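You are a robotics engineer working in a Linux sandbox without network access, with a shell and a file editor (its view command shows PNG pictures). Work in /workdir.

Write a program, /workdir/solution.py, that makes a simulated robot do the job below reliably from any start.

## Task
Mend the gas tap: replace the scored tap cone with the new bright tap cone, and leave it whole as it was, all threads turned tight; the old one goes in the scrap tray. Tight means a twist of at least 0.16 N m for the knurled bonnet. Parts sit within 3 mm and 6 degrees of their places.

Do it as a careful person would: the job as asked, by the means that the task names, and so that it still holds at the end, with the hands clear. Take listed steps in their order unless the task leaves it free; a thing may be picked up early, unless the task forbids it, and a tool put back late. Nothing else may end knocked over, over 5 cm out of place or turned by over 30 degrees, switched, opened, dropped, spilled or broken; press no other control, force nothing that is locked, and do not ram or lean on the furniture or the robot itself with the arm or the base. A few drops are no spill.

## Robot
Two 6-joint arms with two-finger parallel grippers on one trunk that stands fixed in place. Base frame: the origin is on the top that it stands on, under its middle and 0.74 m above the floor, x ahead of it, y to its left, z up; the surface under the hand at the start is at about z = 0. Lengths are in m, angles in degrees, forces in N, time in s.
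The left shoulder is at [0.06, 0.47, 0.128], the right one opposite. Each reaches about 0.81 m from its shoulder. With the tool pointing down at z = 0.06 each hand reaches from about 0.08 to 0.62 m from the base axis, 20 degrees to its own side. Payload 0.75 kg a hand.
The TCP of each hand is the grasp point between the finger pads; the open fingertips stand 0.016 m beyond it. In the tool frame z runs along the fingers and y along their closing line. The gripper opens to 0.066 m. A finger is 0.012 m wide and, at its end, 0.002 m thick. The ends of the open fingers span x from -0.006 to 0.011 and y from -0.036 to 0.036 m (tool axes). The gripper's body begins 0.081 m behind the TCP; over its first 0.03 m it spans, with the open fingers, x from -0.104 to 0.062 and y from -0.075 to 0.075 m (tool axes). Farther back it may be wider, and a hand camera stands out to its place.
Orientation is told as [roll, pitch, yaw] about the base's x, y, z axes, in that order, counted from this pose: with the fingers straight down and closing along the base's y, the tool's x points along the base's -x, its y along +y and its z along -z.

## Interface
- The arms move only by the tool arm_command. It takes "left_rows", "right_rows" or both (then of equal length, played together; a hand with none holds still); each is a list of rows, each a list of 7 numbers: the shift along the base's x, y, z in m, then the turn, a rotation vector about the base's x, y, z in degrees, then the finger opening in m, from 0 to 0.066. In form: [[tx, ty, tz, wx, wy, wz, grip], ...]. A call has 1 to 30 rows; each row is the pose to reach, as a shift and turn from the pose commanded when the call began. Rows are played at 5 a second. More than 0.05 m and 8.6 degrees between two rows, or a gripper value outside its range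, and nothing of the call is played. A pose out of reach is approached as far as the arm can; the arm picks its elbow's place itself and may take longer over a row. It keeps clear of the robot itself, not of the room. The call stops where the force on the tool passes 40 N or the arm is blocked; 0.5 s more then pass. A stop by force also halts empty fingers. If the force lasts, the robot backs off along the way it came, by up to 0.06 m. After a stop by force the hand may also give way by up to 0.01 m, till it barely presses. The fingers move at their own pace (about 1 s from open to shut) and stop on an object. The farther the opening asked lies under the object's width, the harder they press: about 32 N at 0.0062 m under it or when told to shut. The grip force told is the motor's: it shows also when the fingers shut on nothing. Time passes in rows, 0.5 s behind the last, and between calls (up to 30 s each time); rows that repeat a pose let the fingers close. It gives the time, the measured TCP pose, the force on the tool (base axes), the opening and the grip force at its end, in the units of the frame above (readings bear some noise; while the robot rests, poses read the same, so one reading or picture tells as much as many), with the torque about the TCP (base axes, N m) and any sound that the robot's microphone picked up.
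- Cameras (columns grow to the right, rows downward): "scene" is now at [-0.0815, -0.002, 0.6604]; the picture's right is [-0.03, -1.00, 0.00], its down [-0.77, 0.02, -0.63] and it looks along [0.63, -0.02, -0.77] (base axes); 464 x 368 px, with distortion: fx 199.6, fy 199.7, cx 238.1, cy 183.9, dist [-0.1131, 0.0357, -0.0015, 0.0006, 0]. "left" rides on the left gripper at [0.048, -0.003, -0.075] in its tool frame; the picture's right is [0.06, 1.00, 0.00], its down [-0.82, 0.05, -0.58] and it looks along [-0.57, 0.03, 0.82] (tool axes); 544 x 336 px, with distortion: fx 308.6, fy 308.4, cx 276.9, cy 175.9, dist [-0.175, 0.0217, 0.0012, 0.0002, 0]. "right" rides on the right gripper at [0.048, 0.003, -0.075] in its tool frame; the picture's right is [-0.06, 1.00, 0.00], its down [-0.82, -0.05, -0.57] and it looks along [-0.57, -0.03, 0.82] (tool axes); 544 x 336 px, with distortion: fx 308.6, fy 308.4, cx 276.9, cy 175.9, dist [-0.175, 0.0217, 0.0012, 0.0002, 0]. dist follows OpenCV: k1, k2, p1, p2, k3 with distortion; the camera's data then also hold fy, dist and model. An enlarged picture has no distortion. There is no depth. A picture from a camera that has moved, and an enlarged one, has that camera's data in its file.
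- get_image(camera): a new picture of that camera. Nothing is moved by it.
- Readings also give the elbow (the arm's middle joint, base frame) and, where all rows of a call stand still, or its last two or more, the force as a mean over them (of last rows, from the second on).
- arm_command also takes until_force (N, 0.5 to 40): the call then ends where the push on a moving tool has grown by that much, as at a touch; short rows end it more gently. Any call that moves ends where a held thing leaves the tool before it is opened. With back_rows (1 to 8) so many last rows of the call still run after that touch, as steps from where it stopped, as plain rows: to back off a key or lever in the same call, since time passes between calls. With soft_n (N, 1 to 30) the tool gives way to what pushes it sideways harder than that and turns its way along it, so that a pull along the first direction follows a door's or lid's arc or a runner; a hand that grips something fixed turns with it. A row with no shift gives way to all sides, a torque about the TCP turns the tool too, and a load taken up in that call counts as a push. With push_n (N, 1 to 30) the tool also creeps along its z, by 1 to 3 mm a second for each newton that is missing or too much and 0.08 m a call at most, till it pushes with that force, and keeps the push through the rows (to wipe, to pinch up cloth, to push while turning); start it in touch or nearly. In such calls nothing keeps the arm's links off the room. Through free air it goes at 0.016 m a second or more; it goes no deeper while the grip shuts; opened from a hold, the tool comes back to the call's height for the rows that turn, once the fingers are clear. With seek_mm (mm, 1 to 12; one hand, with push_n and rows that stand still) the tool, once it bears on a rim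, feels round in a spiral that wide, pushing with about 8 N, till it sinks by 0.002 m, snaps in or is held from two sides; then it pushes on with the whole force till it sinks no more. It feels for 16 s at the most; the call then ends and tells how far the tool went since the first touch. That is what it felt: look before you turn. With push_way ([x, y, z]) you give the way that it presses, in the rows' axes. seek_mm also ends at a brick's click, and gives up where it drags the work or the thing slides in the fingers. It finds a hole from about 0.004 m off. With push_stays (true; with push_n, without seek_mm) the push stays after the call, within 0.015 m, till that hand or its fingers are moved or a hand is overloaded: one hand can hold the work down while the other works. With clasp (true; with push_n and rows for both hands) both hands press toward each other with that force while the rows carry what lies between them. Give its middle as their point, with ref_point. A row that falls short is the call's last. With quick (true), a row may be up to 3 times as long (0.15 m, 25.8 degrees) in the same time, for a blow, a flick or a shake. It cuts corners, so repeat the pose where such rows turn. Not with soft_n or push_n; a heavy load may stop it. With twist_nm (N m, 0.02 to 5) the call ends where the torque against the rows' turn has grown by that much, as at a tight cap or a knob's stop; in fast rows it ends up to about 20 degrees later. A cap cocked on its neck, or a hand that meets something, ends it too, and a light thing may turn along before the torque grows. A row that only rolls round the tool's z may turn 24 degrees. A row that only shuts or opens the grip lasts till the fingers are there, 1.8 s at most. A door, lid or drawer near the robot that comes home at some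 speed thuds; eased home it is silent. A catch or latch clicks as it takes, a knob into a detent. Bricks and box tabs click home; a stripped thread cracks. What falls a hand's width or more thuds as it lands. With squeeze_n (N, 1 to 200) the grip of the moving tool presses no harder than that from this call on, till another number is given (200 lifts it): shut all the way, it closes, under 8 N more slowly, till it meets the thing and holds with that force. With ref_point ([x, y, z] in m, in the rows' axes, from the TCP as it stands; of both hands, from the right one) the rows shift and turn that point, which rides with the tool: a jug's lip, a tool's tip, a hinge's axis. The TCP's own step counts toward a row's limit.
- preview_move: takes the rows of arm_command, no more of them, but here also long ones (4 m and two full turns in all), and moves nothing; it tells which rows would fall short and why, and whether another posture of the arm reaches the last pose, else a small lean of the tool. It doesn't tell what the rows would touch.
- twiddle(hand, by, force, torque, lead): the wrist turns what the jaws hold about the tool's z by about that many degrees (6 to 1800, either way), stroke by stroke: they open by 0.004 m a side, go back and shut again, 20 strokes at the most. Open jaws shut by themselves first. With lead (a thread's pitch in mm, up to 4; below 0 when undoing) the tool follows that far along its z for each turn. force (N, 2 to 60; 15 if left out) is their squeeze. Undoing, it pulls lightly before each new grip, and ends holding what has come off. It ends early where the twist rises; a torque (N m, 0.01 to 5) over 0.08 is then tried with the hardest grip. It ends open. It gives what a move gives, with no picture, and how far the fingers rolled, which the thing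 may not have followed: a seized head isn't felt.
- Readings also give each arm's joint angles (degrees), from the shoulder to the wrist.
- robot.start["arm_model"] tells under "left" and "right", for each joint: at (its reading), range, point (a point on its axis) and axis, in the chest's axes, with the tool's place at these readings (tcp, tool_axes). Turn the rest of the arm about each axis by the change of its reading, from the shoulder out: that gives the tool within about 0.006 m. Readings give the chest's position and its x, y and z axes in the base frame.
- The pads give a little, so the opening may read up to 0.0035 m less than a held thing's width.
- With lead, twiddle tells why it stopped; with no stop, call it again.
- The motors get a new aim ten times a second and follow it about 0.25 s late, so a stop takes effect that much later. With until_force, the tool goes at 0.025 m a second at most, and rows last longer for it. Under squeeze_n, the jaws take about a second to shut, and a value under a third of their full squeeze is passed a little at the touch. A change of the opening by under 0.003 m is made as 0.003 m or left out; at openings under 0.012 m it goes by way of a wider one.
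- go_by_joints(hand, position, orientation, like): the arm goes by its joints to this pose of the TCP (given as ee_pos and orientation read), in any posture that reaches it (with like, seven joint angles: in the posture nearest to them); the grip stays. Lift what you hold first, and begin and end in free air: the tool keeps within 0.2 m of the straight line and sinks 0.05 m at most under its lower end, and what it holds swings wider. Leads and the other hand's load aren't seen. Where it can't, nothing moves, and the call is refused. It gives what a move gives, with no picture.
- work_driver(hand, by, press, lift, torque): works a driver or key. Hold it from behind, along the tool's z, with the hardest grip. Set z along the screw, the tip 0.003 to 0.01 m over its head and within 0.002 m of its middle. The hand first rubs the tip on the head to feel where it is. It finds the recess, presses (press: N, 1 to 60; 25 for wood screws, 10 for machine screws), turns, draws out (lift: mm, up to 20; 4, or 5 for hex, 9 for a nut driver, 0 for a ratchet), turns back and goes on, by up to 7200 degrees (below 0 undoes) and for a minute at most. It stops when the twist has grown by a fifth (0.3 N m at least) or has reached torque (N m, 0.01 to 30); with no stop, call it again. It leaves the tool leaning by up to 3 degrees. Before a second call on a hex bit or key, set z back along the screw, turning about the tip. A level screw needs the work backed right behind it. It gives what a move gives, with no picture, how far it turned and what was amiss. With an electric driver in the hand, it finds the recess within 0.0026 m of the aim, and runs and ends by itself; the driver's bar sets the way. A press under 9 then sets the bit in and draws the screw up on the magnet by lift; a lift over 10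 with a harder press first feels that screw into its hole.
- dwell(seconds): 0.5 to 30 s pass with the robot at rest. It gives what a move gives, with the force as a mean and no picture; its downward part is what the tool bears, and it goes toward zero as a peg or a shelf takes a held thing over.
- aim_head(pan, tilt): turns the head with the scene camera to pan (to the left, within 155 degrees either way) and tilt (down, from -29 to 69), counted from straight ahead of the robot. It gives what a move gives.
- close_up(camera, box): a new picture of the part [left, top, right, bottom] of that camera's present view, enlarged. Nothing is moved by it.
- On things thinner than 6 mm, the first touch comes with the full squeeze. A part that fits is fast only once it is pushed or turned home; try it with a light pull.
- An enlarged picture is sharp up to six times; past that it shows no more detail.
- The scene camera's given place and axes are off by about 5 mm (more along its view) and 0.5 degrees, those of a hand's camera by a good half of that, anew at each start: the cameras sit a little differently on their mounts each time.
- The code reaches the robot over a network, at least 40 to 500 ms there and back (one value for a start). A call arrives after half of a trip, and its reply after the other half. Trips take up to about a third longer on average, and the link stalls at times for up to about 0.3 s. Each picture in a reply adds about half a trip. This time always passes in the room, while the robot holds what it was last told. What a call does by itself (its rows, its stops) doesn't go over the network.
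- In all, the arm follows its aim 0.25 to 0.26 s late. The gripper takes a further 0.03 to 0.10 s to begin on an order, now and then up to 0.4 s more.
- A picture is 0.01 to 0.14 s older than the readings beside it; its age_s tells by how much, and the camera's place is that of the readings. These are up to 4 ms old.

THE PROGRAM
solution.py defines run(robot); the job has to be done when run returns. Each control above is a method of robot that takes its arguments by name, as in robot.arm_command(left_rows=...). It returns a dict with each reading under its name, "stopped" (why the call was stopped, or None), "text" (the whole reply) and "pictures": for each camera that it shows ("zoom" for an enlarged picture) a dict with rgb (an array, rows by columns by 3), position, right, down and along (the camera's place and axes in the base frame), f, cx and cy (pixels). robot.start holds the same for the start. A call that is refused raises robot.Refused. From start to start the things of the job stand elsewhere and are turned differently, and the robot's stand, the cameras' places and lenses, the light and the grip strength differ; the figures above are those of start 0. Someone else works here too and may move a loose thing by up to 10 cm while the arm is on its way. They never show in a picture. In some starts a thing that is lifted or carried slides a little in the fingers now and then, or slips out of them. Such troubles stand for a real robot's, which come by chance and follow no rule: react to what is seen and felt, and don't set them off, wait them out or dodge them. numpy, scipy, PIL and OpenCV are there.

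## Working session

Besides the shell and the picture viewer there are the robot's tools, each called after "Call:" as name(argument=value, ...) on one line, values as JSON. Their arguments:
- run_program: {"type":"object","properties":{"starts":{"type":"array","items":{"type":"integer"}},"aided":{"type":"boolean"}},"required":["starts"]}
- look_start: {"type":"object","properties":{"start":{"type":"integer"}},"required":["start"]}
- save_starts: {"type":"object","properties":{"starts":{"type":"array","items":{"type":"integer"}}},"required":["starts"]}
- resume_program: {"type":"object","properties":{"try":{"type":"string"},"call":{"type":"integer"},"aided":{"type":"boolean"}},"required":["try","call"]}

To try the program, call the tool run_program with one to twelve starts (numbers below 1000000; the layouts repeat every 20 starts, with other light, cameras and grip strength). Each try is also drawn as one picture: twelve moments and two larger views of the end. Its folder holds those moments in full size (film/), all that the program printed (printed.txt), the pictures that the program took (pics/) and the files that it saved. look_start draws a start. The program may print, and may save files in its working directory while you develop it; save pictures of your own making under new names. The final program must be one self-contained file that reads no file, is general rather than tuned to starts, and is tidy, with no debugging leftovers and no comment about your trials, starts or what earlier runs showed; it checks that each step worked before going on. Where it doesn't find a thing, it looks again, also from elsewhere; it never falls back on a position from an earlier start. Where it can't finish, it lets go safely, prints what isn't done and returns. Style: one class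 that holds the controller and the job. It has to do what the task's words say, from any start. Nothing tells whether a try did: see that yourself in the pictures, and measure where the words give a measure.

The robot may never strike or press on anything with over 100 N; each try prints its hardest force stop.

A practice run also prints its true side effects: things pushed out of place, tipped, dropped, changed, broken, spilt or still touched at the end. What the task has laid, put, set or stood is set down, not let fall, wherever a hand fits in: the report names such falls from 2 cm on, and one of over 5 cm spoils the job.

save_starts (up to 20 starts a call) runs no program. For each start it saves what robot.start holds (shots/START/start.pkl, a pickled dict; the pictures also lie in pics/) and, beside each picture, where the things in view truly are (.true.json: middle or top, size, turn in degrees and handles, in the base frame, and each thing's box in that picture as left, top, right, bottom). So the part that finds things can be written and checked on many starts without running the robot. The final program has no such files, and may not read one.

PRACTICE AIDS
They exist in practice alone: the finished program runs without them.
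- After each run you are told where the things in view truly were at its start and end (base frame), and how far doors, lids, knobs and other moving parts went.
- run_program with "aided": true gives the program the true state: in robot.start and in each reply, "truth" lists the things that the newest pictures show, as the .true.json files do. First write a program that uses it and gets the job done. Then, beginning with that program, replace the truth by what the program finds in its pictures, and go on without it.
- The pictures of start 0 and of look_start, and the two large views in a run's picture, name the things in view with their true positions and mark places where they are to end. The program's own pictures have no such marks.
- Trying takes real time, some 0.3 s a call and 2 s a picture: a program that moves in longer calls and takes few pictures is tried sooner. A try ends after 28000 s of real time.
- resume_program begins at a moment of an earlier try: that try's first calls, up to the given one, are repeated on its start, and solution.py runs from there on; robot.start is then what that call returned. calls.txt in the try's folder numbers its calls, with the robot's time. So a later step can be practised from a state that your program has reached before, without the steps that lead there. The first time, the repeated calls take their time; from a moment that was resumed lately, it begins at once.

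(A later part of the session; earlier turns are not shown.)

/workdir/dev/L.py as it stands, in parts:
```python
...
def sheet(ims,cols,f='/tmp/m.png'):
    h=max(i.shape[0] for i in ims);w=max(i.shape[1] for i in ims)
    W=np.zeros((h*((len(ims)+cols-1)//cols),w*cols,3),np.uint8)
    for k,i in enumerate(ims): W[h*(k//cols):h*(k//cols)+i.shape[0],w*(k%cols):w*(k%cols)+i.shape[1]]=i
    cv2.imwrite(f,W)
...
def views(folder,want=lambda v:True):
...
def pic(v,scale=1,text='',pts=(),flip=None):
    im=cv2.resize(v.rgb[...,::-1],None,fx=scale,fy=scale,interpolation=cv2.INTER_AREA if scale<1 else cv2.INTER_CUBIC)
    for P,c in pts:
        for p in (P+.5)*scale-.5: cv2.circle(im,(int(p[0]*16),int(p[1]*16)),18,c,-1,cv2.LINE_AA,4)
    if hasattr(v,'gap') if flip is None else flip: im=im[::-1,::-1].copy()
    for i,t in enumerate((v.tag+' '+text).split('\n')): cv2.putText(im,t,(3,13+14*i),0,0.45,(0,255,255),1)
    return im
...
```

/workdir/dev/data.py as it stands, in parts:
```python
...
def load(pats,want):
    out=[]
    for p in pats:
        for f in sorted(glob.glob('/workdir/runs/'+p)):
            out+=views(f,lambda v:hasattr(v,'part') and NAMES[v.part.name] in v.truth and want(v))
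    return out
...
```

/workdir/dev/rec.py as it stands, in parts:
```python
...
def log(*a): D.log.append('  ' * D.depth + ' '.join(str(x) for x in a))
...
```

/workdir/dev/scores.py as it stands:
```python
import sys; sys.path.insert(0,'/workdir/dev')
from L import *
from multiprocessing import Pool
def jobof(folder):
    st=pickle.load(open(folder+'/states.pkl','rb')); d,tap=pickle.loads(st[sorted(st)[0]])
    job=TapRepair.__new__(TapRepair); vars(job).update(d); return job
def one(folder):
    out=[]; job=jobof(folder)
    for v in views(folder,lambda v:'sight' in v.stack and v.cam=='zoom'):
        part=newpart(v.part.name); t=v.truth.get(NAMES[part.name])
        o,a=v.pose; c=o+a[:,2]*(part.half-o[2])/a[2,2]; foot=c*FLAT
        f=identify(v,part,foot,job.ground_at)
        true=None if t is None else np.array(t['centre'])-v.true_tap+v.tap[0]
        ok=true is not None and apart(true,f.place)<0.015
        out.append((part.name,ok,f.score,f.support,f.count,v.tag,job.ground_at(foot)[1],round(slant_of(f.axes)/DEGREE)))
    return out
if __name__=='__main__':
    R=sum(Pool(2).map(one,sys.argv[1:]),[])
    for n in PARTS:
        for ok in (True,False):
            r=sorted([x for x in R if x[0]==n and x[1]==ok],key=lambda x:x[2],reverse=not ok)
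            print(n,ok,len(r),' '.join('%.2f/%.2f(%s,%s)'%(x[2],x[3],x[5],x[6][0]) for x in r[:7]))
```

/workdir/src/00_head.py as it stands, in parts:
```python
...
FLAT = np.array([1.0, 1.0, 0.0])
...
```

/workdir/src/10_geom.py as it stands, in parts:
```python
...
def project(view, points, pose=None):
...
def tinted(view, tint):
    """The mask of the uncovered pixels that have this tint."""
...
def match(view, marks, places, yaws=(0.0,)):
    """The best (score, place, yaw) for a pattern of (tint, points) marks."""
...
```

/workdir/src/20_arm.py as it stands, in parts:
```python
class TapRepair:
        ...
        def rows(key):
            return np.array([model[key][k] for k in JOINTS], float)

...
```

```bash
cd /workdir && python3 - <<'EOF'
s=open('dev/scores.py').read()
s=s.replace("o,a=v.pose; c=o+a[:,2]*(part.half-o[2])/a[2,2]; foot=c*FLAT","o,a=v.pose; r=a@np.r_[(v.size/2-v.centre)/v.focal,1]; c=o+r*(part.half-o[2])/r[2]; foot=c*FLAT")
open('dev/scores.py','w').write(s)
EOF
cat > dev/sc2.py <<'EOF'
import re,sys,collections
T=collections.defaultdict(list)
for f in sys.argv[1:]:
    L=open(f+'/log.txt').read().split('\n')
    for i,l in enumerate(L):
        m=re.match(r'\s*sight\[(\d+)\] \w (.*?) \(.*-> (\w+)( \| truth-est \((.*?)\))?',l)
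        if not m: continue
        sc=[]
        for k in L[i+2:i+6]:
            q=re.match(r'\s*\.identify fit (\S+)/(\d+) score (\S+)',k)
            if not q: break
            sc.append(float(q[3]))
        e=max(abs(float(x)) for x in m[5].split(',')) if m[5] else 99
        sc.sort(reverse=True)
        if m[3]=='True' and e<10: T[m[2],True].append((sc[0],f[5:]+'#'+m[1])); sc=sc[1:]
        for s in sc: T[m[2],False].append((s,f[5:]+'#'+m[1]))
for k in sorted(T): print(k,len(T[k]),' '.join('%.2f(%s)'%x for x in sorted(T[k],reverse=not k[1])[:7]))
EOF
python3 dev/sc2.py runs/031_* runs/032_*; awk '/^bring\[447\]/,/^bring\[511\]/' runs/032_start14/log.txt | cut -c1-200 | head -40;  awk '/^survey/,/^bring/' runs/032_start15/log.txt | cut -c1-200 | head -60
```

```text
('bonnet', True) 15 1.12(031_start13#499) 1.18(031_start0#498) 1.18(032_start8#478) 1.20(032_start6#495) 1.21(032_start10#468) 1.21(032_start11#473) 1.22(032_start4#477)
('knob', False) 157 0.54(032_start7#723) 0.45(032_start7#876) 0.45(032_start7#802) 0.43(032_start7#829) 0.42(032_start7#655) 0.40(032_start7#769) 0.40(032_start7#628)
('knob', True) 23 0.71(031_start0#637) 0.73(031_start13#627) 0.74(031_start0#633) 0.74(032_start1#609) 0.74(032_start6#616) 0.75(032_start7#923) 0.76(032_start2#596)
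('new cone', False) 3 0.25(032_start3#25) 0.22(032_start3#25) 0.22(032_start3#25)
('new cone', True) 32 0.42(032_start3#25) 0.76(032_start1#323) 0.76(032_start5#31) 0.77(031_start12#25) 0.77(032_start10#25) 0.78(031_start0#342) 0.78(032_start10#322)
('spindle', False) 11 0.25(032_start14#469) 0.24(032_start14#456) 0.24(032_start14#456) 0.24(032_start14#448) 0.23(032_start14#448) 0.21(032_start14#448) 0.18(032_start14#456)
('spindle', True) 16 0.83(031_start13#461) 0.84(032_start7#438) 0.85(032_start6#461) 0.86(032_start14#469) 0.87(032_start15#470) 0.88(032_start3#431) 0.89(032_start10#428)
('spring', False) 6 0.54(032_start5#426) 0.44(032_start5#426) 0.42(032_start5#421) 0.35(032_start5#421) 0.31(032_start5#426) 0.26(032_start5#421)
('spring', True) 16 0.70(032_start4#409) 0.75(032_start15#417) 0.76(032_start3#392) 0.77(031_start12#397) 0.77(031_start13#420) 0.78(032_start2#398) 0.80(032_start10#392)
bring[447] spindle tap -> None t=730
  plan[447] spindle tap -> hold right c0.0 yaw31 lean0>-0 open36 tap s0
  take[447] spindle hold right c0.0 yaw31 lean0>-0 open36 tap s0 -> False
    approach[447] spindle hold right c0.0 yaw31 lean0>-0 open36 tap s0 -> False
      sight[448] r spindle (481.1,-219.6,23.1) -> False | truth-est (5.1,4.0,-0.1) tilt 0/0 yaw -105.0/-17
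        .spot_part [(484.1,-216.6,0.0) (382.1,-90.6,0.0) (391.1,-144.6,0.0) (601.9,-195.6,0.0)]
        .identify fit 0.89/98 score 0.17 (484.1,-216.8,22.8) s0 y148
        .identify fit 0.33/40 score 0.23 (383.9,-135.5,16.3) s102 y86
        .identify fit 0.30/31 score 0.21 (604.2,-193.2,8.3) s102 y105
        .identify fit 0.42/46 score 0.24 (387.4,-91.8,31.3) s0 y48
  find[453] spindle -> None | truth-est (2.2,-1.4,-0.5) tilt 0/0 yaw -105.0/-0
    .spot_part [(350.1,-158.6,0.0) (352.5,-55.1,0.0) (322.1,-237.6,0.0) (484.1,-213.6,0.0)]
    .identify fit 0.54/59 score 0.36 (356.2,-146.2,16.5) s102 y171
    .identify fit 0.48/45 score 0.36 (338.2,-60.8,16.3) s102 y98
    .identify fit 0.48/62 score 0.39 (308.5,-244.5,14.3) s102 y-109
    .identify fit 0.94/105 score 0.91 (485.5,-215.2,23.0) s0 y91
    go_and_look[455] (485.5,-215.2,23.0) -> r
    sight[456] r spindle (485.5,-215.2,23.0) -> False | truth-est (5.1,4.0,-0.1) tilt 0/0 yaw -105.0/-17
      .spot_part [(482.5,-218.2,0.0) (386.5,-98.2,0.0) (392.5,-140.2,0.0) (601.0,-197.2,0.0)]
      .identify fit 0.92/100 score 0.17 (484.0,-216.7,22.8) s0 y148
      .identify fit 0.27/28 score 0.18 (604.1,-193.4,8.7) s102 y106
      .identify fit 0.35/42 score 0.24 (382.0,-135.6,16.4) s102 y94
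      .identify fit 0.44/49 score 0.24 (389.1,-106.8,16.8) s102 y-85
    .spot_part [(353.2,-158.3,0.0) (334.5,-242.0,0.0) (364.5,-248.0,0.0) (315.0,-341.0,0.0)]
    .identify fit 0.48/54 score 0.34 (340.1,-151.4,16.4) s102 y95
    .identify fit 0.51/56 score 0.48 (336.3,-237.4,14.5) s102 y156
    .identify fit 0.46/53 score 0.29 (353.0,-239.4,14.6) s102 y-38
    .identify fit 0.39/43 score 0.13 (308.9,-346.4,14.5) s102 y174
    .spot_part [(351.2,-154.5,0.0) (352.0,-53.2,0.0) (360.0,120.0,0.0) (355.5,84.0,0.0)]
    .identify fit 0.53/69 score 0.33 (339.1,-146.1,16.5) s102 y-95
    .identify fit 0.47/49 score 0.40 (341.1,-53.4,16.4) s102 y88
    .identify fit 0.56/53 score 0.43 (370.7,110.3,8.6) s102 y-18
    .identify fit 0.56/50 score 0.39 (368.4,88.3,8.6) s102 y62
    .spot_part [(353.0,102.0,0.0) (375.0,122.0,0.0) (111.0,374.0,0.0) (162.0,423.5,0.0)]
    .identify fit 0.69/57 score 0.40 (357.9,101.0,8.4) s102 y-88
    .identify fit 0.43/42 score 0.32 (371.7,109.1,8.6) s102 y-23
    .identify fit 0.41/45 score 0.19 (119.3,381.5,8.6) s102 y-128
    .identify fit 0.35/39 score 0.16 (150.3,410.9,8.4) s102 y-131
    .spot_part [(349.0,-157.0,0.0) (486.0,-215.0,0.0) (321.0,-236.0,0.0) (390.0,-161.0,0.0)]
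    .identify fit 0.58/54 score 0.35 (336.2,-151.7,16.3) s102 y86
survey[3]  -> None tap (314.8,-40.8,0.0) 0.3 true (330.0,-50.0,0.0) tray [(192.0,-150.0,0.0) []] leaf [(458.8,-4.8,0.0) []] free 1884 main right
  find_tap[8] v -> True
    .align fit 0.58/84
  find_tray[9]  -> None
calibrate[10] r -> None [ 1.68  0.29  0.1  -4.07  0.27  4.06][ -1.18   3.87   3.9  -11.33   9.66]
  calibrate_fingers[12] r v -> True [0. 0. 0. 0. 0. 0.][-1.11  3.65  3.93  0.    0.  ]
    .align fit 0.99/71
    .align fit 0.99/71
  calibrate_joints[14] r v -> True [ 1.84  0.3  -0.05 -3.77  0.76  4.2 ][-1.13  3.74  3.93 -7.67  9.71]
    .align fit 1.00/114
  calibrate_joints[16] r v -> True [ 1.72  0.31  0.07 -4.13  0.32  4.13][ -1.13   3.65   3.92 -11.42   9.46]
    .align fit 0.97/129
  calibrate_joints[18] r v -> True [ 1.8   0.29  0.1  -4.04  0.24  4.2 ][ -1.16   3.76   3.9  -10.4    8.8 ]
    .align fit 1.00/94
  calibrate_joints[20] r v -> True [ 1.8   0.3   0.09 -4.1   0.28  4.2 ][ -1.18   3.8    3.89 -10.71   9.18]
    .align fit 0.99/104
  calibrate_joints[22] r v -> True [ 1.68  0.29  0.1  -4.07  0.27  4.06][ -1.18   3.87   3.9  -11.33   9.66]
    .align fit 1.00/100
find[22] new cone -> None | truth-est (1.0,-1.8,0.4) tilt 0/0 yaw -53.0/0
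  .spot_part [(278.0,17.0,0.0) (303.0,15.0,0.0) (321.0,-72.0,0.0) (325.8,-0.0,0.0)]
  .identify fit 0.40/44 score 0.25 (285.7,5.3,18.5) s84 y-82
  .identify fit 0.41/45 score 0.33 (314.4,8.3,18.6) s84 y129
  .identify fit 0.60/56 score 0.38 (323.5,-74.7,18.4) s84 y-101
  .identify fit 0.56/54 score 0.36 (323.2,-7.0,18.4) s84 y100
  .spot_part [(316.5,-95.0,0.0) (129.0,-404.0,0.0) (285.0,-101.0,0.0) (78.0,-341.0,0.0)]
  .identify fit 0.48/32 score 0.41 (321.3,-88.4,18.5) s84 y-156
  .identify fit 0.37/41 score 0.15 (137.4,-416.9,10.6) s84 y103
  .identify fit 0.58/44 score 0.32 (296.2,-87.9,32.0) s0 y-114
  .identify fit 0.25/27 score 0.09 (74.8,-340.8,24.0) s0 y-65
  .spot_part [(276.0,13.5,0.0) (315.0,18.0,0.0) (321.0,-72.0,0.0) (321.0,-12.0,0.0)]
  .identify fit 0.40/39 score 0.23 (284.7,5.5,18.5) s84 y25
  .identify fit 0.42/42 score 0.29 (323.5,6.3,18.6) s84 y43
  .identify fit 0.63/59 score 0.42 (323.5,-75.0,18.4) s84 y-101
  .identify fit 0.64/61 score 0.41 (323.6,-7.9,18.5) s84 y103
  .spot_part [(354.0,221.0,0.0) (282.0,149.0,0.0) (300.0,131.0,0.0) (298.5,179.0,0.0)]
  .identify fit 0.86/68 score 0.86 (353.6,221.2,24.1) s0 y-14
  .identify fit 0.55/61 score 0.30 (285.4,149.5,10.6) s84 y-90
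  .identify fit 0.54/53 score 0.25 (312.1,132.8,10.6) s84 y-3
  .identify fit 0.62/68 score 0.29 (300.2,178.6,10.6) s84 y180
  .spot_part [(315.0,-95.0,0.0) (504.0,-188.0,0.0) (527.0,-198.0,0.0) (483.0,-99.5,0.0)]
  .identify fit 0.46/50 score 0.27 (301.6,-89.4,31.9) s0 y73
  .identify fit 0.42/46 score 0.22 (512.9,-179.2,10.5) s84 y121
  .identify fit 0.52/44 score 0.25 (486.9,-96.2,10.6) s84 y-104
  .spot_part [(285.0,18.0,0.0) (315.0,18.0,0.0) (321.0,-72.0,0.0) (321.0,-12.0,0.0)]
  .identify fit 0.35/34 score 0.23 (288.2,10.9,18.5) s84 y-3
  .identify fit 0.45/47 score 0.33 (320.2,8.7,18.6) s84 y73
  .identify fit 0.56/49 score 0.39 (320.6,-73.7,18.5) s84 y84
  .identify fit 0.55/53 score 0.33 (322.9,-7.6,18.5) s84 y99
  .spot_part [(354.0,221.0,0.0) (390.0,185.0,0.0) (298.5,131.0,0.0) (330.0,147.5,0.0)]
  .identify fit 0.89/97 score 0.89 (353.3,221.1,24.0) s0 y-58
  .identify fit 0.41/45 score 0.22 (389.1,186.4,24.0) s0 y104
  .identify fit 0.56/55 score 0.24 (311.8,133.1,10.6) s84 y-2
  .identify fit 0.46/47 score 0.25 (331.4,151.2,10.6) s84 y89
  go_and_look[30] (353.3,221.1,24.0) -> l
    calibrate[30] l -> None [-0.35 -0.25  0.37  0.34  0.84  1.37][  1.48  -0.93  -2.29 -13.     9.64]
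      calibrate_fingers[32] l v -> True [0. 0. 0. 0. 0. 0.][ 1.58 -0.68 -2.2   0.    0.  ]
        .align fit 1.00/72
        .align fit 1.00/72
      calibrate_joints[34] l v -> True [ 0.13 -0.6   0.27  0.43  1.88  1.85][ 1.59 -0.7  -2.19 -7.05  8.08]
        .align fit 0.99/109
```

```bash
cd /workdir && cat > /tmp/a.py <<'EOF'
import sys; sys.path.insert(0,'/workdir/dev')
from L import *
ims=[]
for f,calls in (('runs/032_start14',(448,449,457,471,472)),('runs/032_start3',(25,26,27,28))):
    for v in views(f,lambda v:v.call in calls):
        ims.append(pic(v,400/v.size[0])); 
        t=tinted(v,'brass'); m=tinted(v,'mat')
        im=np.uint8(np.dstack([0*t,m*120,t*255]))[::-1,::-1]; ims.append(cv2.resize(im,ims[-1].shape[1::-1]))
sheet(ims,4)
EOF
python3 /tmp/a.py
```

```text
(no output)
```

View /tmp/m.png

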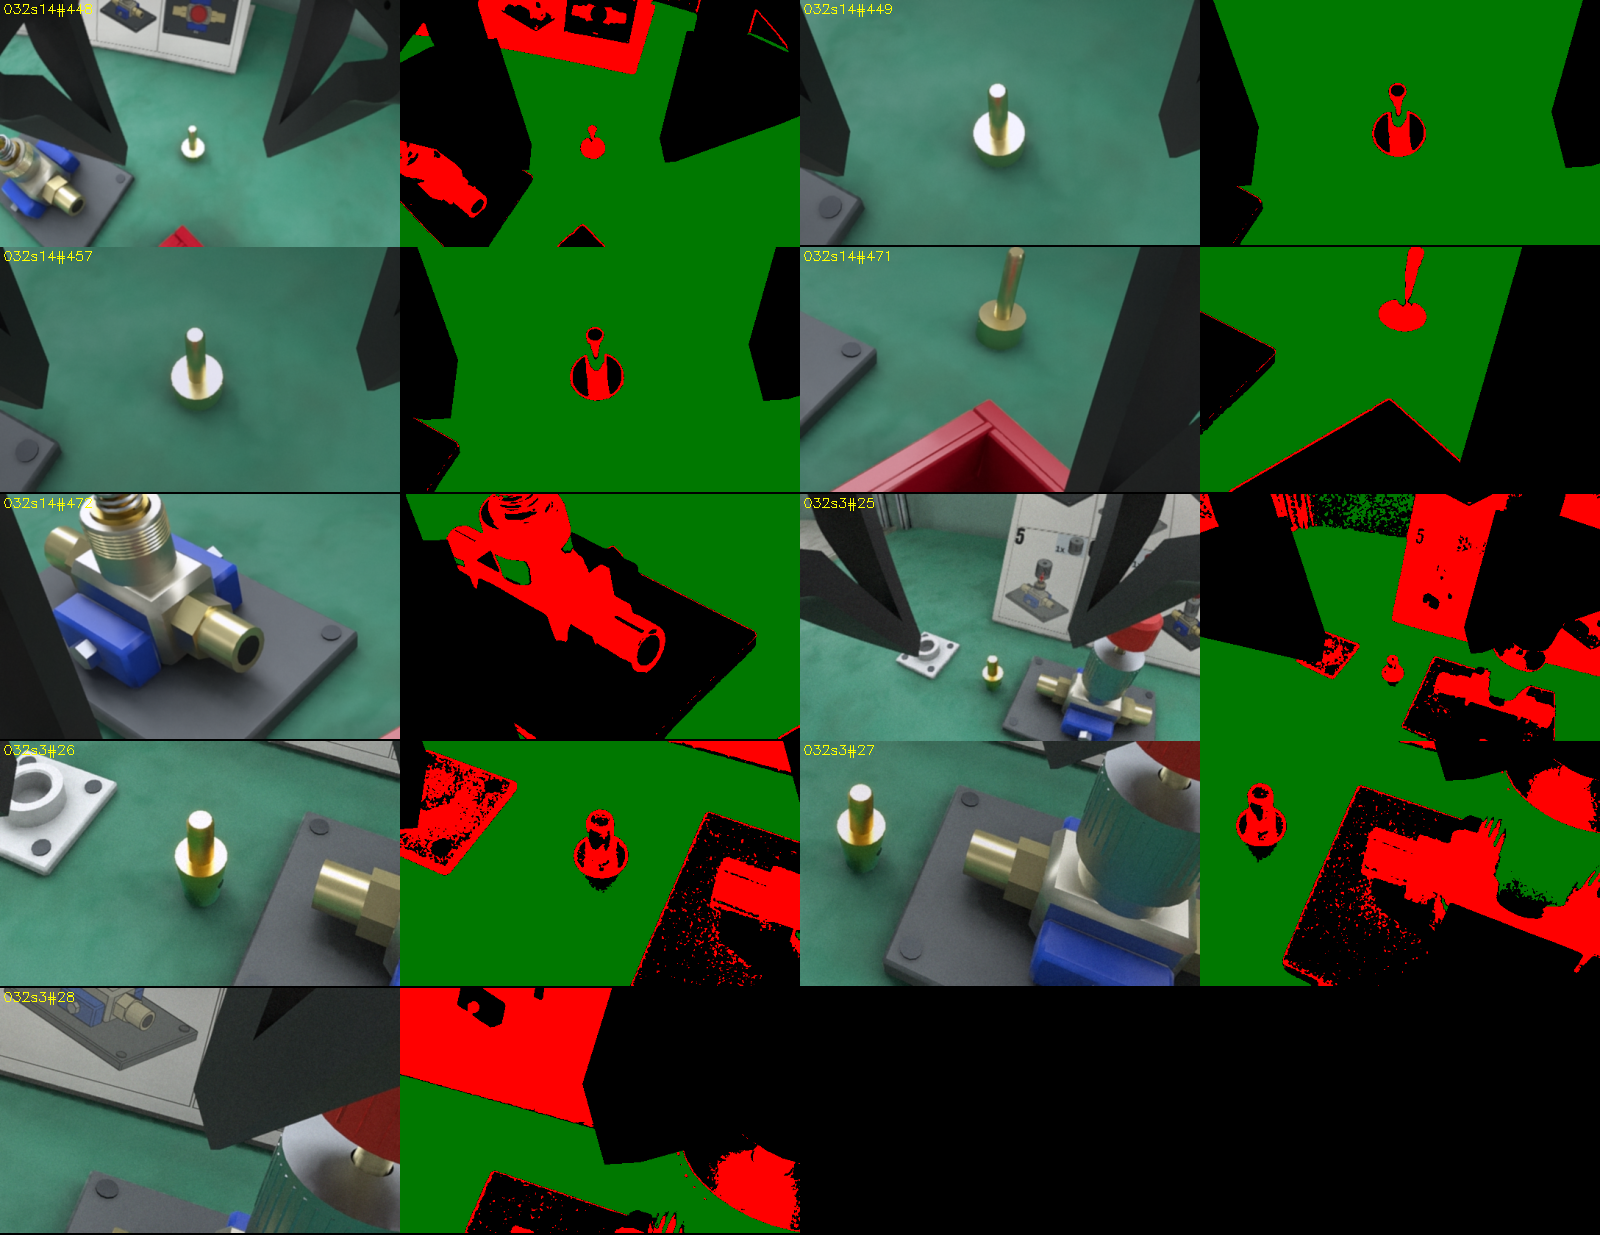

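```bash
cd /workdir && cat > /tmp/a.py <<'EOF'
import sys; sys.path.insert(0,'/workdir/dev')
from L import *
ims=[]
for f in ('runs/032_start7','runs/032_start14','runs/032_start5'):
    V=views(f,lambda v:not hasattr(v,'gap'))
    print([(v.call,int(v.focal[0]),int(v.centre[0]),int(v.centre[1])) for v in V][:30])
    done=0
    for i,a in enumerate(V):
        b=[w for w in V[i+1:] if np.allclose(w.centre,a.centre) and np.allclose(w.focal,a.focal) and w.call>a.call+100]
        if b and a.call<40 and done<2:
            b=b[0]; d=np.abs(b.image-a.image).max(2); print(a.call,b.call,np.percentile(d,[50,90,99]),np.median(b.image/a.image.clip(1),axis=(0,1)))
            ims+=[pic(a,500/a.size[0]),pic(b,500/a.size[0])]; ims.append(cv2.resize(np.uint8(np.dstack([np.clip(d*4,0,255)]*2+[255*(d>20)])),ims[-1].shape[1::-1])); done+=1
v=[v for v in V if v.call in (419,420)][0]; ims.append(pic(v,500/v.size[0],pts=[(project(v,np.array([[.3787,.3547,.0085],[.184,.252,.008]])),(0,0,255))]))
sheet(ims,3)
EOF
python3 /tmp/a.py
```

```text
[(7, 319, 232, 134), (8, 1196, 423, 165), (9, 319, 232, 134), (23, 926, 234, 144), (24, 786, -84, 25), (25, 825, 234, 23), (26, 782, 552, 26), (27, 964, -89, 266), (28, 1008, 235, 268), (29, 960, 558, 266), (282, 319, 232, 134), (607, 753, 396, -7), (608, 786, -84, 25), (609, 825, 234, 23), (610, 782, 552, 26), (611, 964, -89, 266), (612, 1008, 235, 268), (613, 960, 558, 266), (641, 752, 290, -15), (642, 786, -84, 25), (643, 825, 234, 23), (644, 782, 552, 26), (645, 964, -89, 266), (646, 1008, 235, 268), (647, 960, 558, 266), (668, 744, 288, -15), (669, 786, -84, 25), (670, 825, 234, 23), (671, 782, 552, 26), (672, 964, -89, 266)]
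7 282 [ 1.71  3.89 72.4 ] [1. 1. 1.]
9 282 [ 1.71  3.87 72.85] [1. 1. 1.]
[(7, 318, 232, 133), (8, 1256, 46, 251), (9, 318, 232, 133), (23, 923, 232, 141), (279, 318, 232, 133), (454, 1006, -50, 297), (462, 787, -88, 23), (463, 817, 232, 23), (464, 784, 552, 25), (465, 958, -90, 263), (466, 1015, 232, 266), (467, 955, 555, 264)]
7 279 [ 1.81  3.93 60.93] [1. 1. 1.]
9 279 [ 1.82  3.92 59.12] [1. 1. 1.]
[(7, 318, 233, 133), (8, 1138, 319, 110), (9, 318, 233, 133), (23, 928, 234, 141), (24, 782, -84, 25), (25, 820, 234, 22), (26, 784, 553, 24), (27, 962, -91, 262), (28, 1005, 234, 264), (29, 968, 560, 263), (268, 318, 233, 133), (419, 761, 588, 28)]
7 268 [ 2.05  4.65 69.69] [1. 1. 1.]
9 268 [ 2.05  4.63 69.15] [1. 1. 1.]
```

View /tmp/m.png

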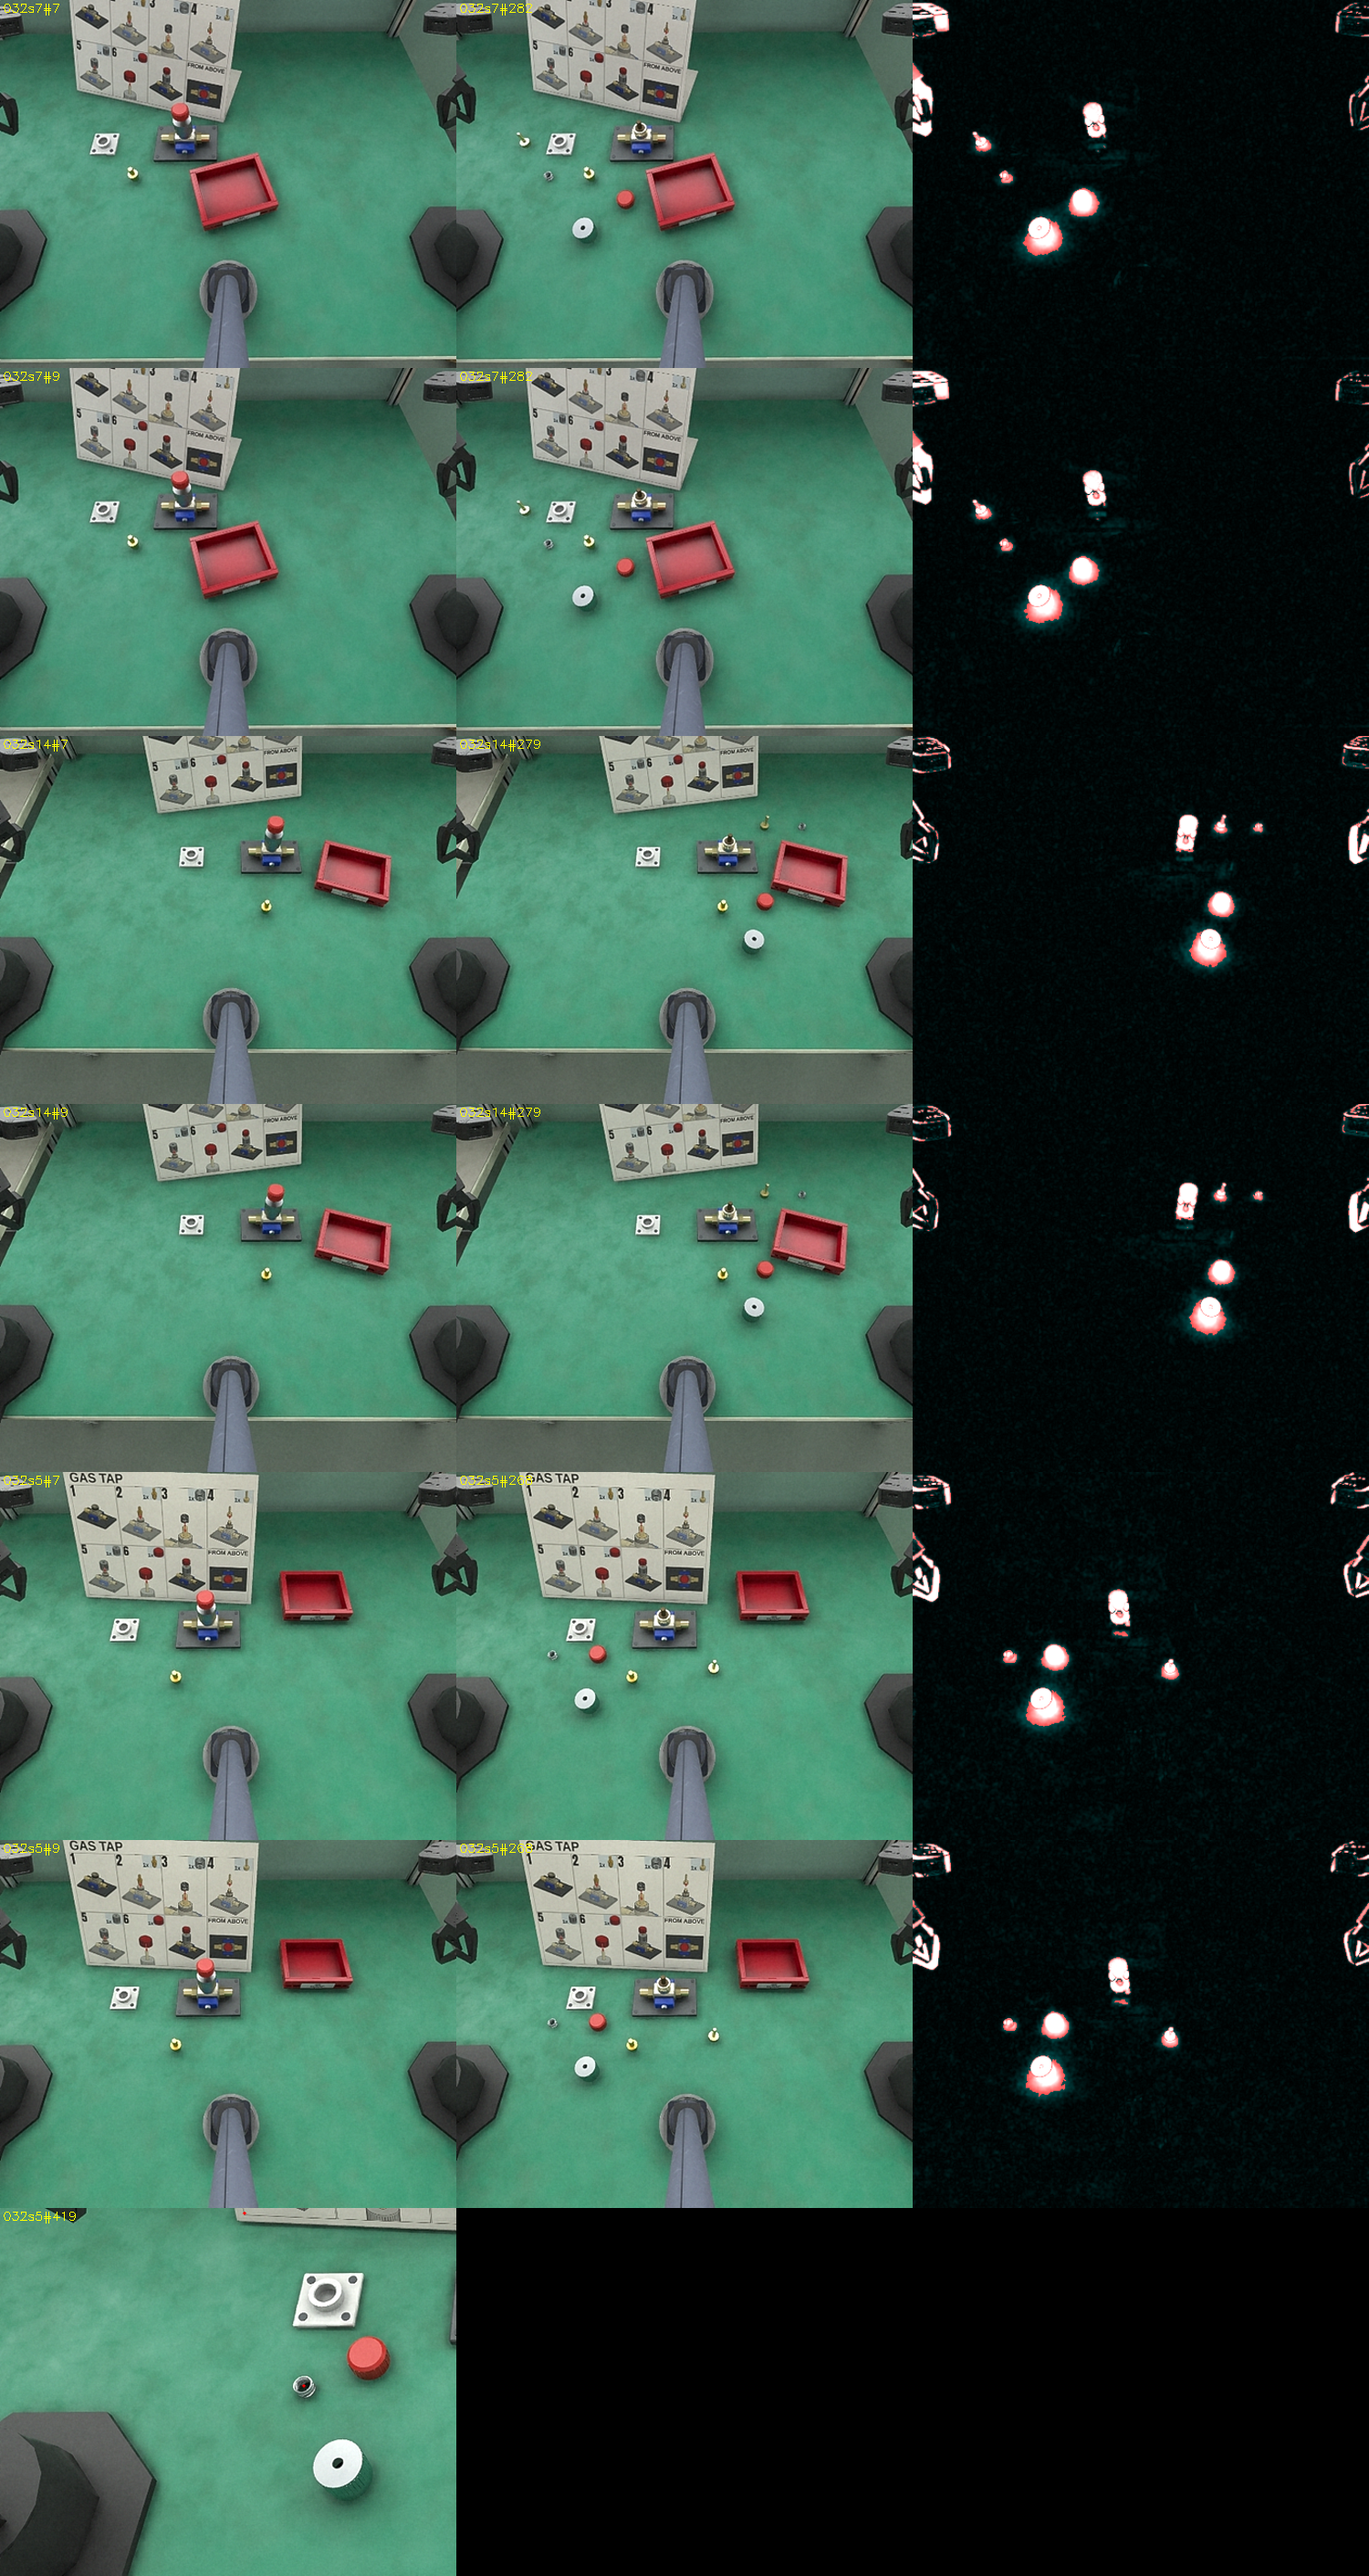

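```bash
cd /workdir && awk '/^ *put\[4[34]/,/^bring\[469/' runs/032_start15/log.txt | cut -c1-190 | head -32;  awk '/^ *put\[6[45]/,/^press_home/' runs/032_start15/log.txt | cut -c1-190 | head -32; grep -h "lower\[" runs/032_*/log.txt | sed 's/.*-> //' | awk '{print $1}' | sort | uniq -c
```

```text
  put[441] r tap 0 -> None
    carry[441] r goal c0.0 (313.4,-41.0,70.0) yaw59 lean0 tap -> True | tcp (309.4,-42.8,112.3) tilt 1.4 F [-5, -8, -1] Mz -0.02 gap 15.6
      check_hold[442] r -> True | truth-est (0.0,0.2,2.3) tilt 1/1 yaw -98.0/3
    lower[443] r goal c0.0 (313.4,-41.0,70.0) yaw59 lean0 -> False | tcp (311.9,-40.3,110.5) tilt 0.6 F [0, -1, 4] Mz -0.05 gap 15.7
      slide[443] r (313.9,-40.0,93.6) -> blocked | tcp (312.2,-38.9,110.3) tilt 0.1 F [2, 4, 14] Mz 0.02 gap 15.7
      press[444] r 2 -> None | tcp (311.9,-40.3,110.5) tilt 0.6 F [0, -1, 4] Mz -0.05 gap 15.7
    slide[446] r (309.4,-42.8,112.3) -> None | tcp (310.5,-42.8,112.8) tilt 0.2 F [-2, -1, -4] Mz -0.06 gap 15.7
    carry[449] r goal c0.0 (313.4,-41.0,70.0) yaw59 lean0 tap -> True | tcp (314.5,-39.7,124.2) tilt 0.2 F [0, 1, 3] Mz 0.01 gap 15.7
      check_hold[450] r -> True | truth-est (-0.4,-0.0,2.0) tilt 1/0 yaw -99.0/3
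    lower[451] r goal c0.0 (313.4,-41.0,70.0) yaw59 lean0 -> True | tcp (314.4,-38.7,88.5) tilt 0.3 F [-1, -1, 8] Mz -0.03 gap 15.6
      slide[451] r (313.8,-40.0,93.2) -> None | tcp (313.5,-40.1,92.7) tilt 0.1 F [-1, -1, 2] Mz -0.02 gap 15.7
      press[458] r 2 -> None | tcp (314.4,-38.7,88.5) tilt 0.3 F [-1, -1, 8] Mz -0.03 gap 15.6
    let_go[460] r tap -> None | tcp (314.5,-38.7,88.8) tilt 0.3 F [-2, -3, -2] Mz -0.03 gap 36.6
    slide[462] r (314.5,-38.7,123.8) -> None | tcp (314.4,-37.6,123.4) tilt 0.2 F [0, -2, -4] Mz -0.02 gap 36.6
    measure[468] r spring -> True | truth-est (1.3,1.2,1.0) tilt 0/0 yaw -99.0/3
      .fit_part fit 0.54/32 (313.0,-40.9,76.1) s0 y-141
      likeness[469] v spring fit 0.54/32 (313.0,-40.9,76.1) s0 y-141 -> 0.542
bring[469] spindle tap -> None t=639
  put[64] r table 0 -> None
    carry[64] r goal c0.0 (340.0,-190.0,0.0) yaw45 lean0 table -> True | tcp (340.3,-189.2,82.0) tilt 0.2 F [2, 1, 2] Mz 0.02 gap 33.7
      check_hold[65] r -> True | truth-est (-0.6,0.4,0.8) tilt 1/0 yaw -105.0/-15
    is_clear[66] r (340.0,-190.0,0.0) table -> True
    lower[67] r goal c0.0 (340.0,-190.0,0.0) yaw45 lean0 -> True | tcp (341.2,-189.6,18.7) tilt 0.3 F [0, 0, 9] Mz 0.05 gap 33.7
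      slide[67] r (340.9,-189.0,22.8) -> None | tcp (341.8,-190.2,22.4) tilt 0.1 F [-2, -2, 1] Mz -0.02 gap 33.7
      press[80] r 2 -> None | tcp (341.2,-189.6,18.7) tilt 0.3 F [0, 0, 9] Mz 0.05 gap 33.7
    let_go[82] r table -> None | tcp (341.2,-189.3,19.0) tilt 0.3 F [1, 1, -1] Mz 0.05 gap 55.7
    slide[84] r (341.2,-189.3,54.0) -> None | tcp (341.1,-188.4,53.0) tilt 0.3 F [-1, -1, -4] Mz 0.02 gap 55.7
    measure[89] r knob -> True | truth-est (0.6,-0.1,0.7) tilt 0/0 yaw -105.0/-14
      .fit_part fit 0.71/60 (340.2,-190.7,10.3) s0 y56
      likeness[90] v knob fit 0.71/60 (340.2,-190.7,10.3) s0 y56 -> 0.714
bring[90] bonnet table -> None t=274
  plan[90] bonnet table -> hold right c0.0 yaw59 lean0>0 open66 table s0
  take[90] bonnet hold right c0.0 yaw59 lean0>0 open66 table s0 -> True
    approach[90] bonnet hold right c0.0 yaw59 lean0>0 open66 table s0 -> True
      measure[91] r bonnet -> True | truth-est (1.3,0.3,-0.4) tilt 0/0 yaw -90.0/-0
        .fit_part fit 0.71/95 (313.4,-41.1,79.4) s0 y-166
        likeness[92] v bonnet fit 0.71/95 (313.4,-41.1,79.4) s0 y-166 -> 0.709
      slide[92] r (313.4,-41.1,87.9) -> None | tcp (313.0,-40.8,86.6) tilt 0.3 F [1, 2, 3] Mz 0.02 gap 65.7
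      settle[99] r (313.4,-41.1,87.9) -> None | tcp (312.9,-40.9,85.4) tilt 0.3 F [3, 3, 0] Mz -0.02 gap 65.7
      measure[100] r bonnet -> True | truth-est (1.7,0.5,-0.3) tilt 0/0 yaw -90.0/-0
        .fit_part fit 0.78/104 (313.0,-41.3,79.3) s0 y-140
        likeness[101] v bonnet fit 0.78/104 (313.0,-41.3,79.3) s0 y-140 -> 0.776
    unscrew[101] r bonnet -> None | tcp (313.5,-39.8,95.1) tilt 0.4 F [3, 4, 0] Mz 0.04 gap 54.9
      roll[103] r -2.79 -> None | tcp (312.7,-41.4,84.4) tilt 0.3 F [-3, -3, -2] Mz -0.01 gap 54.7
      settle[105] r (313.6,-41.1,90.2) -> None | tcp (315.1,-40.7,89.6) tilt 0.3 F [5, 7, 2] Mz 0.01 gap 54.7
      shut_on[108] r bonnet -> True | tcp (313.8,-40.4,88.7) tilt 0.3 F [2, 5, 1] Mz 0.02 gap 38.1
      roll[109] r 2.79 -> None | tcp (314.5,-41.1,89.7) tilt 0.4 F [1, 2, 0] Mz -0.03 gap 38.1
      roll[113] r -2.79 -> None | tcp (314.4,-41.1,88.5) tilt 0.6 F [3, 4, 1] Mz 0.02 gap 55.1
      settle[115] r (313.6,-41.1,90.2) -> None | tcp (314.5,-40.9,88.6) tilt 0.6 F [3, 4, 0] Mz 0.01 gap 55.1
      shut_on[116] r bonnet -> True | tcp (313.9,-40.7,88.3) tilt 0.7 F [2, 4, 1] Mz 0.01 gap 39.2
      3 False
    115 True
```

```bash
cd /workdir && cat > dev/cl.py <<'EOF'
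import pickle,sys,numpy as np
np.set_printoptions(suppress=True,linewidth=200,precision=2)
C=pickle.load(open(sys.argv[1]+'/calls.pkl','rb')); side=sys.argv[2]
for i in range(int(sys.argv[3]),int(sys.argv[4])):
    n,k,r=C[i]; rows=k.get(side+'_rows')
    s='%d %s'%(i,n[:6])
    if rows: s+=' n%d %s %s'%(len(rows),np.array(rows[-1][:6])*[1e3,1e3,1e3,1,1,1],{a:b for a,b in k.items() if 'rows' not in a} or '')
    if side+'_ee_pos' in r: s+=' | %s F%s M%s q%s'%(np.array(r[side+'_ee_pos'])*1e3,np.array(r[side+'_wrist_force']),np.array(r[side+'_moment']),np.array(r[side+'_joint angles'])[[0,1,3,4,5,6]])
    print(s,r.get('stopped') or '')
EOF
python3 dev/cl.py runs/032_start15 right 438 456; python3 dev/cl.py runs/032_start15 right 653 662; grep -h "lower\[.*False" runs/032_*/log.txt | cut -c1-200; grep -c "blocked" runs/03[12]_*/log.txt | tr '\n' ' '
```

```text
438 arm_co n1 [ 0.28 -0.45  3.34 -0.02 -0.1   0.15]  | [  88.9 -187.4   30.7] F[ 0.3 -1.1 -6.1] M[ 0.21 -0.02 -0.01] q[ 82.   -0.6 132.    4.1  47.9  23.3] 
439 arm_co n1 [-0.13 -0.17  2.42 -0.02  0.06 -0.02]  | [  89.2 -187.4   32.7] F[ 0.4  0.2 -5.5] M[ 0.22 -0.05 -0.03] q[ 82.   -0.9 131.9   4.   48.4  23.3] 
440 close_ 
441 arm_co n20 [236.11 132.6   79.37  -0.59   0.31   5.08]  | [322.  -51.2 115.8] F[-5.3 -7.9 -1.2] M[ 0.04 -0.08 -0.02] q[56.3 29.5 69.1  4.1 82.1 -5.6] 
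442 close_ 
443 arm_co n1 [  1.69   0.04 -11.6    0.29  -0.22  -0.2 ]  | [325.  -47.4 113.8] F[ 2.2  3.7 14.1] M[-0.25  0.15  0.02] q[56.3 29.6 69.2  4.1 80.6 -5.4] 
444 arm_co n5 [0. 0. 0. 0. 0. 0.] {'push_n': 2, 'push_way': [0, 0, -1]} | [324.3 -49.2 114.3] F[-1.8 -3.2  3. ] M[-0.03  0.02  0.01] q[56.3 29.7 69.1  4.  81.3 -5.4] 
445 go_by_ | [324.6 -48.8 114. ] F[ 0.  -0.6  4.4] M[ 0.09 -0.07 -0.05] q[56.3 29.7 69.1  4.  81.2 -5.4] 
446 arm_co n1 [-2.69 -1.   19.63  2.3  -1.54  0.12]  | [320.  -50.9 114.2] F[6.6 9.5 1.9] M[-0.09  0.12  0.02] q[56.6 28.8 70.6  3.9 80.5 -5.1] 
447 arm_co n1 [ 2.34 -0.98  0.98  0.25 -0.16 -0.31]  | [320.  -51.4 114.1] F[6.3 9.9 0.8] M[-0.18  0.08  0.05] q[56.6 28.5 71.1  3.9 80.1 -5.2] 
448 arm_co n1 [ 2.68  2.3   4.49  0.74 -0.4   0.01]  | [323.2 -51.3 116.4] F[-1.6 -1.2 -3.8] M[ 0.05 -0.12 -0.06] q[56.2 28.4 70.7  4.2 80.1 -5.2] 
449 arm_co n3 [ 2.19  0.16 -9.   -2.3   1.46  0.32]  | [327.2 -48.3 127.8] F[-0.4  0.9  2.8] M[-0.12  0.06  0.01] q[56.  29.4 66.9  4.2 83.2 -5.8] 
450 close_ 
451 arm_co n1 [-1.35  0.51 -5.33  0.03 -0.12  0.12]  | [327.3 -49.2 120.4] F[1.9 3.3 3.7] M[-0.12  0.09  0.04] q[56.  29.5 68.2  4.1 81.9 -5.8] 
452 arm_co n1 [-0.42  0.48 -5.23  0.2  -0.15 -0.01]  | [327.7 -48.1 116.8] F[1.8 1.9 2.7] M[-0.15  0.14  0.  ] q[56.  29.6 68.7  4.1 81.  -5.8] 
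453 arm_co n1 [-0.54 -0.24 -3.99  0.02 -0.02 -0.01]  | [326.4 -48.7 111.6] F[1.3 0.9 2.4] M[-0.1   0.14  0.03] q[56.1 29.6 69.7  4.  80.1 -5.8] 
454 arm_co n1 [ 0.1   0.07 -8.   -0.26  0.16 -0.06]  | [326.8 -48.2 107. ] F[1.1 1.7 3.7] M[-0.12  0.13  0.03] q[56.1 29.8 70.3  4.  79.1 -5.8] 
455 arm_co n1 [-0.06 -0.14 -4.85 -0.12  0.07 -0.04]  | [326.4 -49.1 101. ] F[1.6 1.8 3.5] M[-0.13  0.07  0.04] q[56.1 29.8 71.4  4.  78.  -5.8] 
653 arm_co n1 [-1.   -0.74  2.06 -0.13  0.1   0.09]  | [ 356.6 -196.2   36.2] F[ 3.2  3.2 -3.8] M[ 0.12 -0.11 -0.04] q[ 41.   17.3 105.2   4.1  56.4  -6.3] 
654 close_ 
655 arm_co n16 [-34.31 144.24 113.28  -1.96   2.53  16.79]  | [323.6 -49.1 159.9] F[-6.2 -9.8 -3.7] M[ 0.15 -0.09 -0.03] q[56.3 29.4 60.8  4.  90.7 -5.5] 
656 close_ 
657 arm_co n1 [ 3.14 -0.03 -7.29  0.38 -0.28 -0.24]  | [325.3 -46.8 154.4] F[2.5 4.1 2.8] M[-0.15  0.09  0.01] q[56.3 29.5 61.7  4.  88.9 -5.6] 
658 arm_co n1 [ 1.04 -0.59 -5.47  0.03 -0.02 -0.21]  | [325.9 -46.2 153.7] F[ 3.5  5.9 14.7] M[-0.25  0.08  0.01] q[56.3 29.1 62.5  4.  87.8 -5.7] 
659 arm_co n5 [0. 0. 0. 0. 0. 0.] {'push_n': 2, 'push_way': [0, 0, -1]} | [325.  -48.3 153.9] F[-4.5 -5.8 -0.6] M[ 0.   -0.05 -0.03] q[56.3 29.  62.6  3.9 88.3 -5.7] 
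660 go_by_ | [325.1 -47.9 153.8] F[ 0.  -0.5  5.6] M[ 0.03 -0.07  0.01] q[56.3 29.  62.6  4.  88.2 -5.7] 
661 arm_co n1 [-2.39 -2.5  23.31  1.94 -1.09  0.03]  | [324.5 -48.4 154.3] F[6.  8.2 1. ] M[ 0.11 -0.15 -0.01] q[56.2 29.  62.5  4.1 88.4 -5.7] 
    lower[443] r goal c0.0 (313.4,-41.0,70.0) yaw59 lean0 -> False | tcp (311.9,-40.3,110.5) tilt 0.6 F [0, -1, 4] Mz -0.05 gap 15.7
    lower[657] r goal c0.0 (313.4,-41.1,116.0) yaw59 lean-0 -> False | tcp (312.7,-39.2,150.3) tilt 0.1 F [0, 0, 6] Mz 0.01 gap 34.5
    lower[629] r goal c0.0 (383.4,-52.3,116.0) yaw52 lean0 -> False | tcp (384.0,-50.9,149.2) tilt 0.2 F [4, 6, 12] Mz -0.05 gap 34.8
runs/031_start0/log.txt:0 runs/031_start12/log.txt:0 runs/031_start13/log.txt:0 runs/031_start9/log.txt:0 runs/032_start1/log.txt:0 runs/032_start10/log.txt:0 runs/032_start11/log.txt:0 runs/032_start14/log.txt:0 runs/032_start15/log.txt:2 runs/032_start2/log.txt:0 runs/032_start3/log.txt:1 runs/032_start4/log.txt:0 runs/032_start5/log.txt:0 runs/032_start6/log.txt:0 runs/032_start7/log.txt:0 runs/032_start8/log.txt:0 
```

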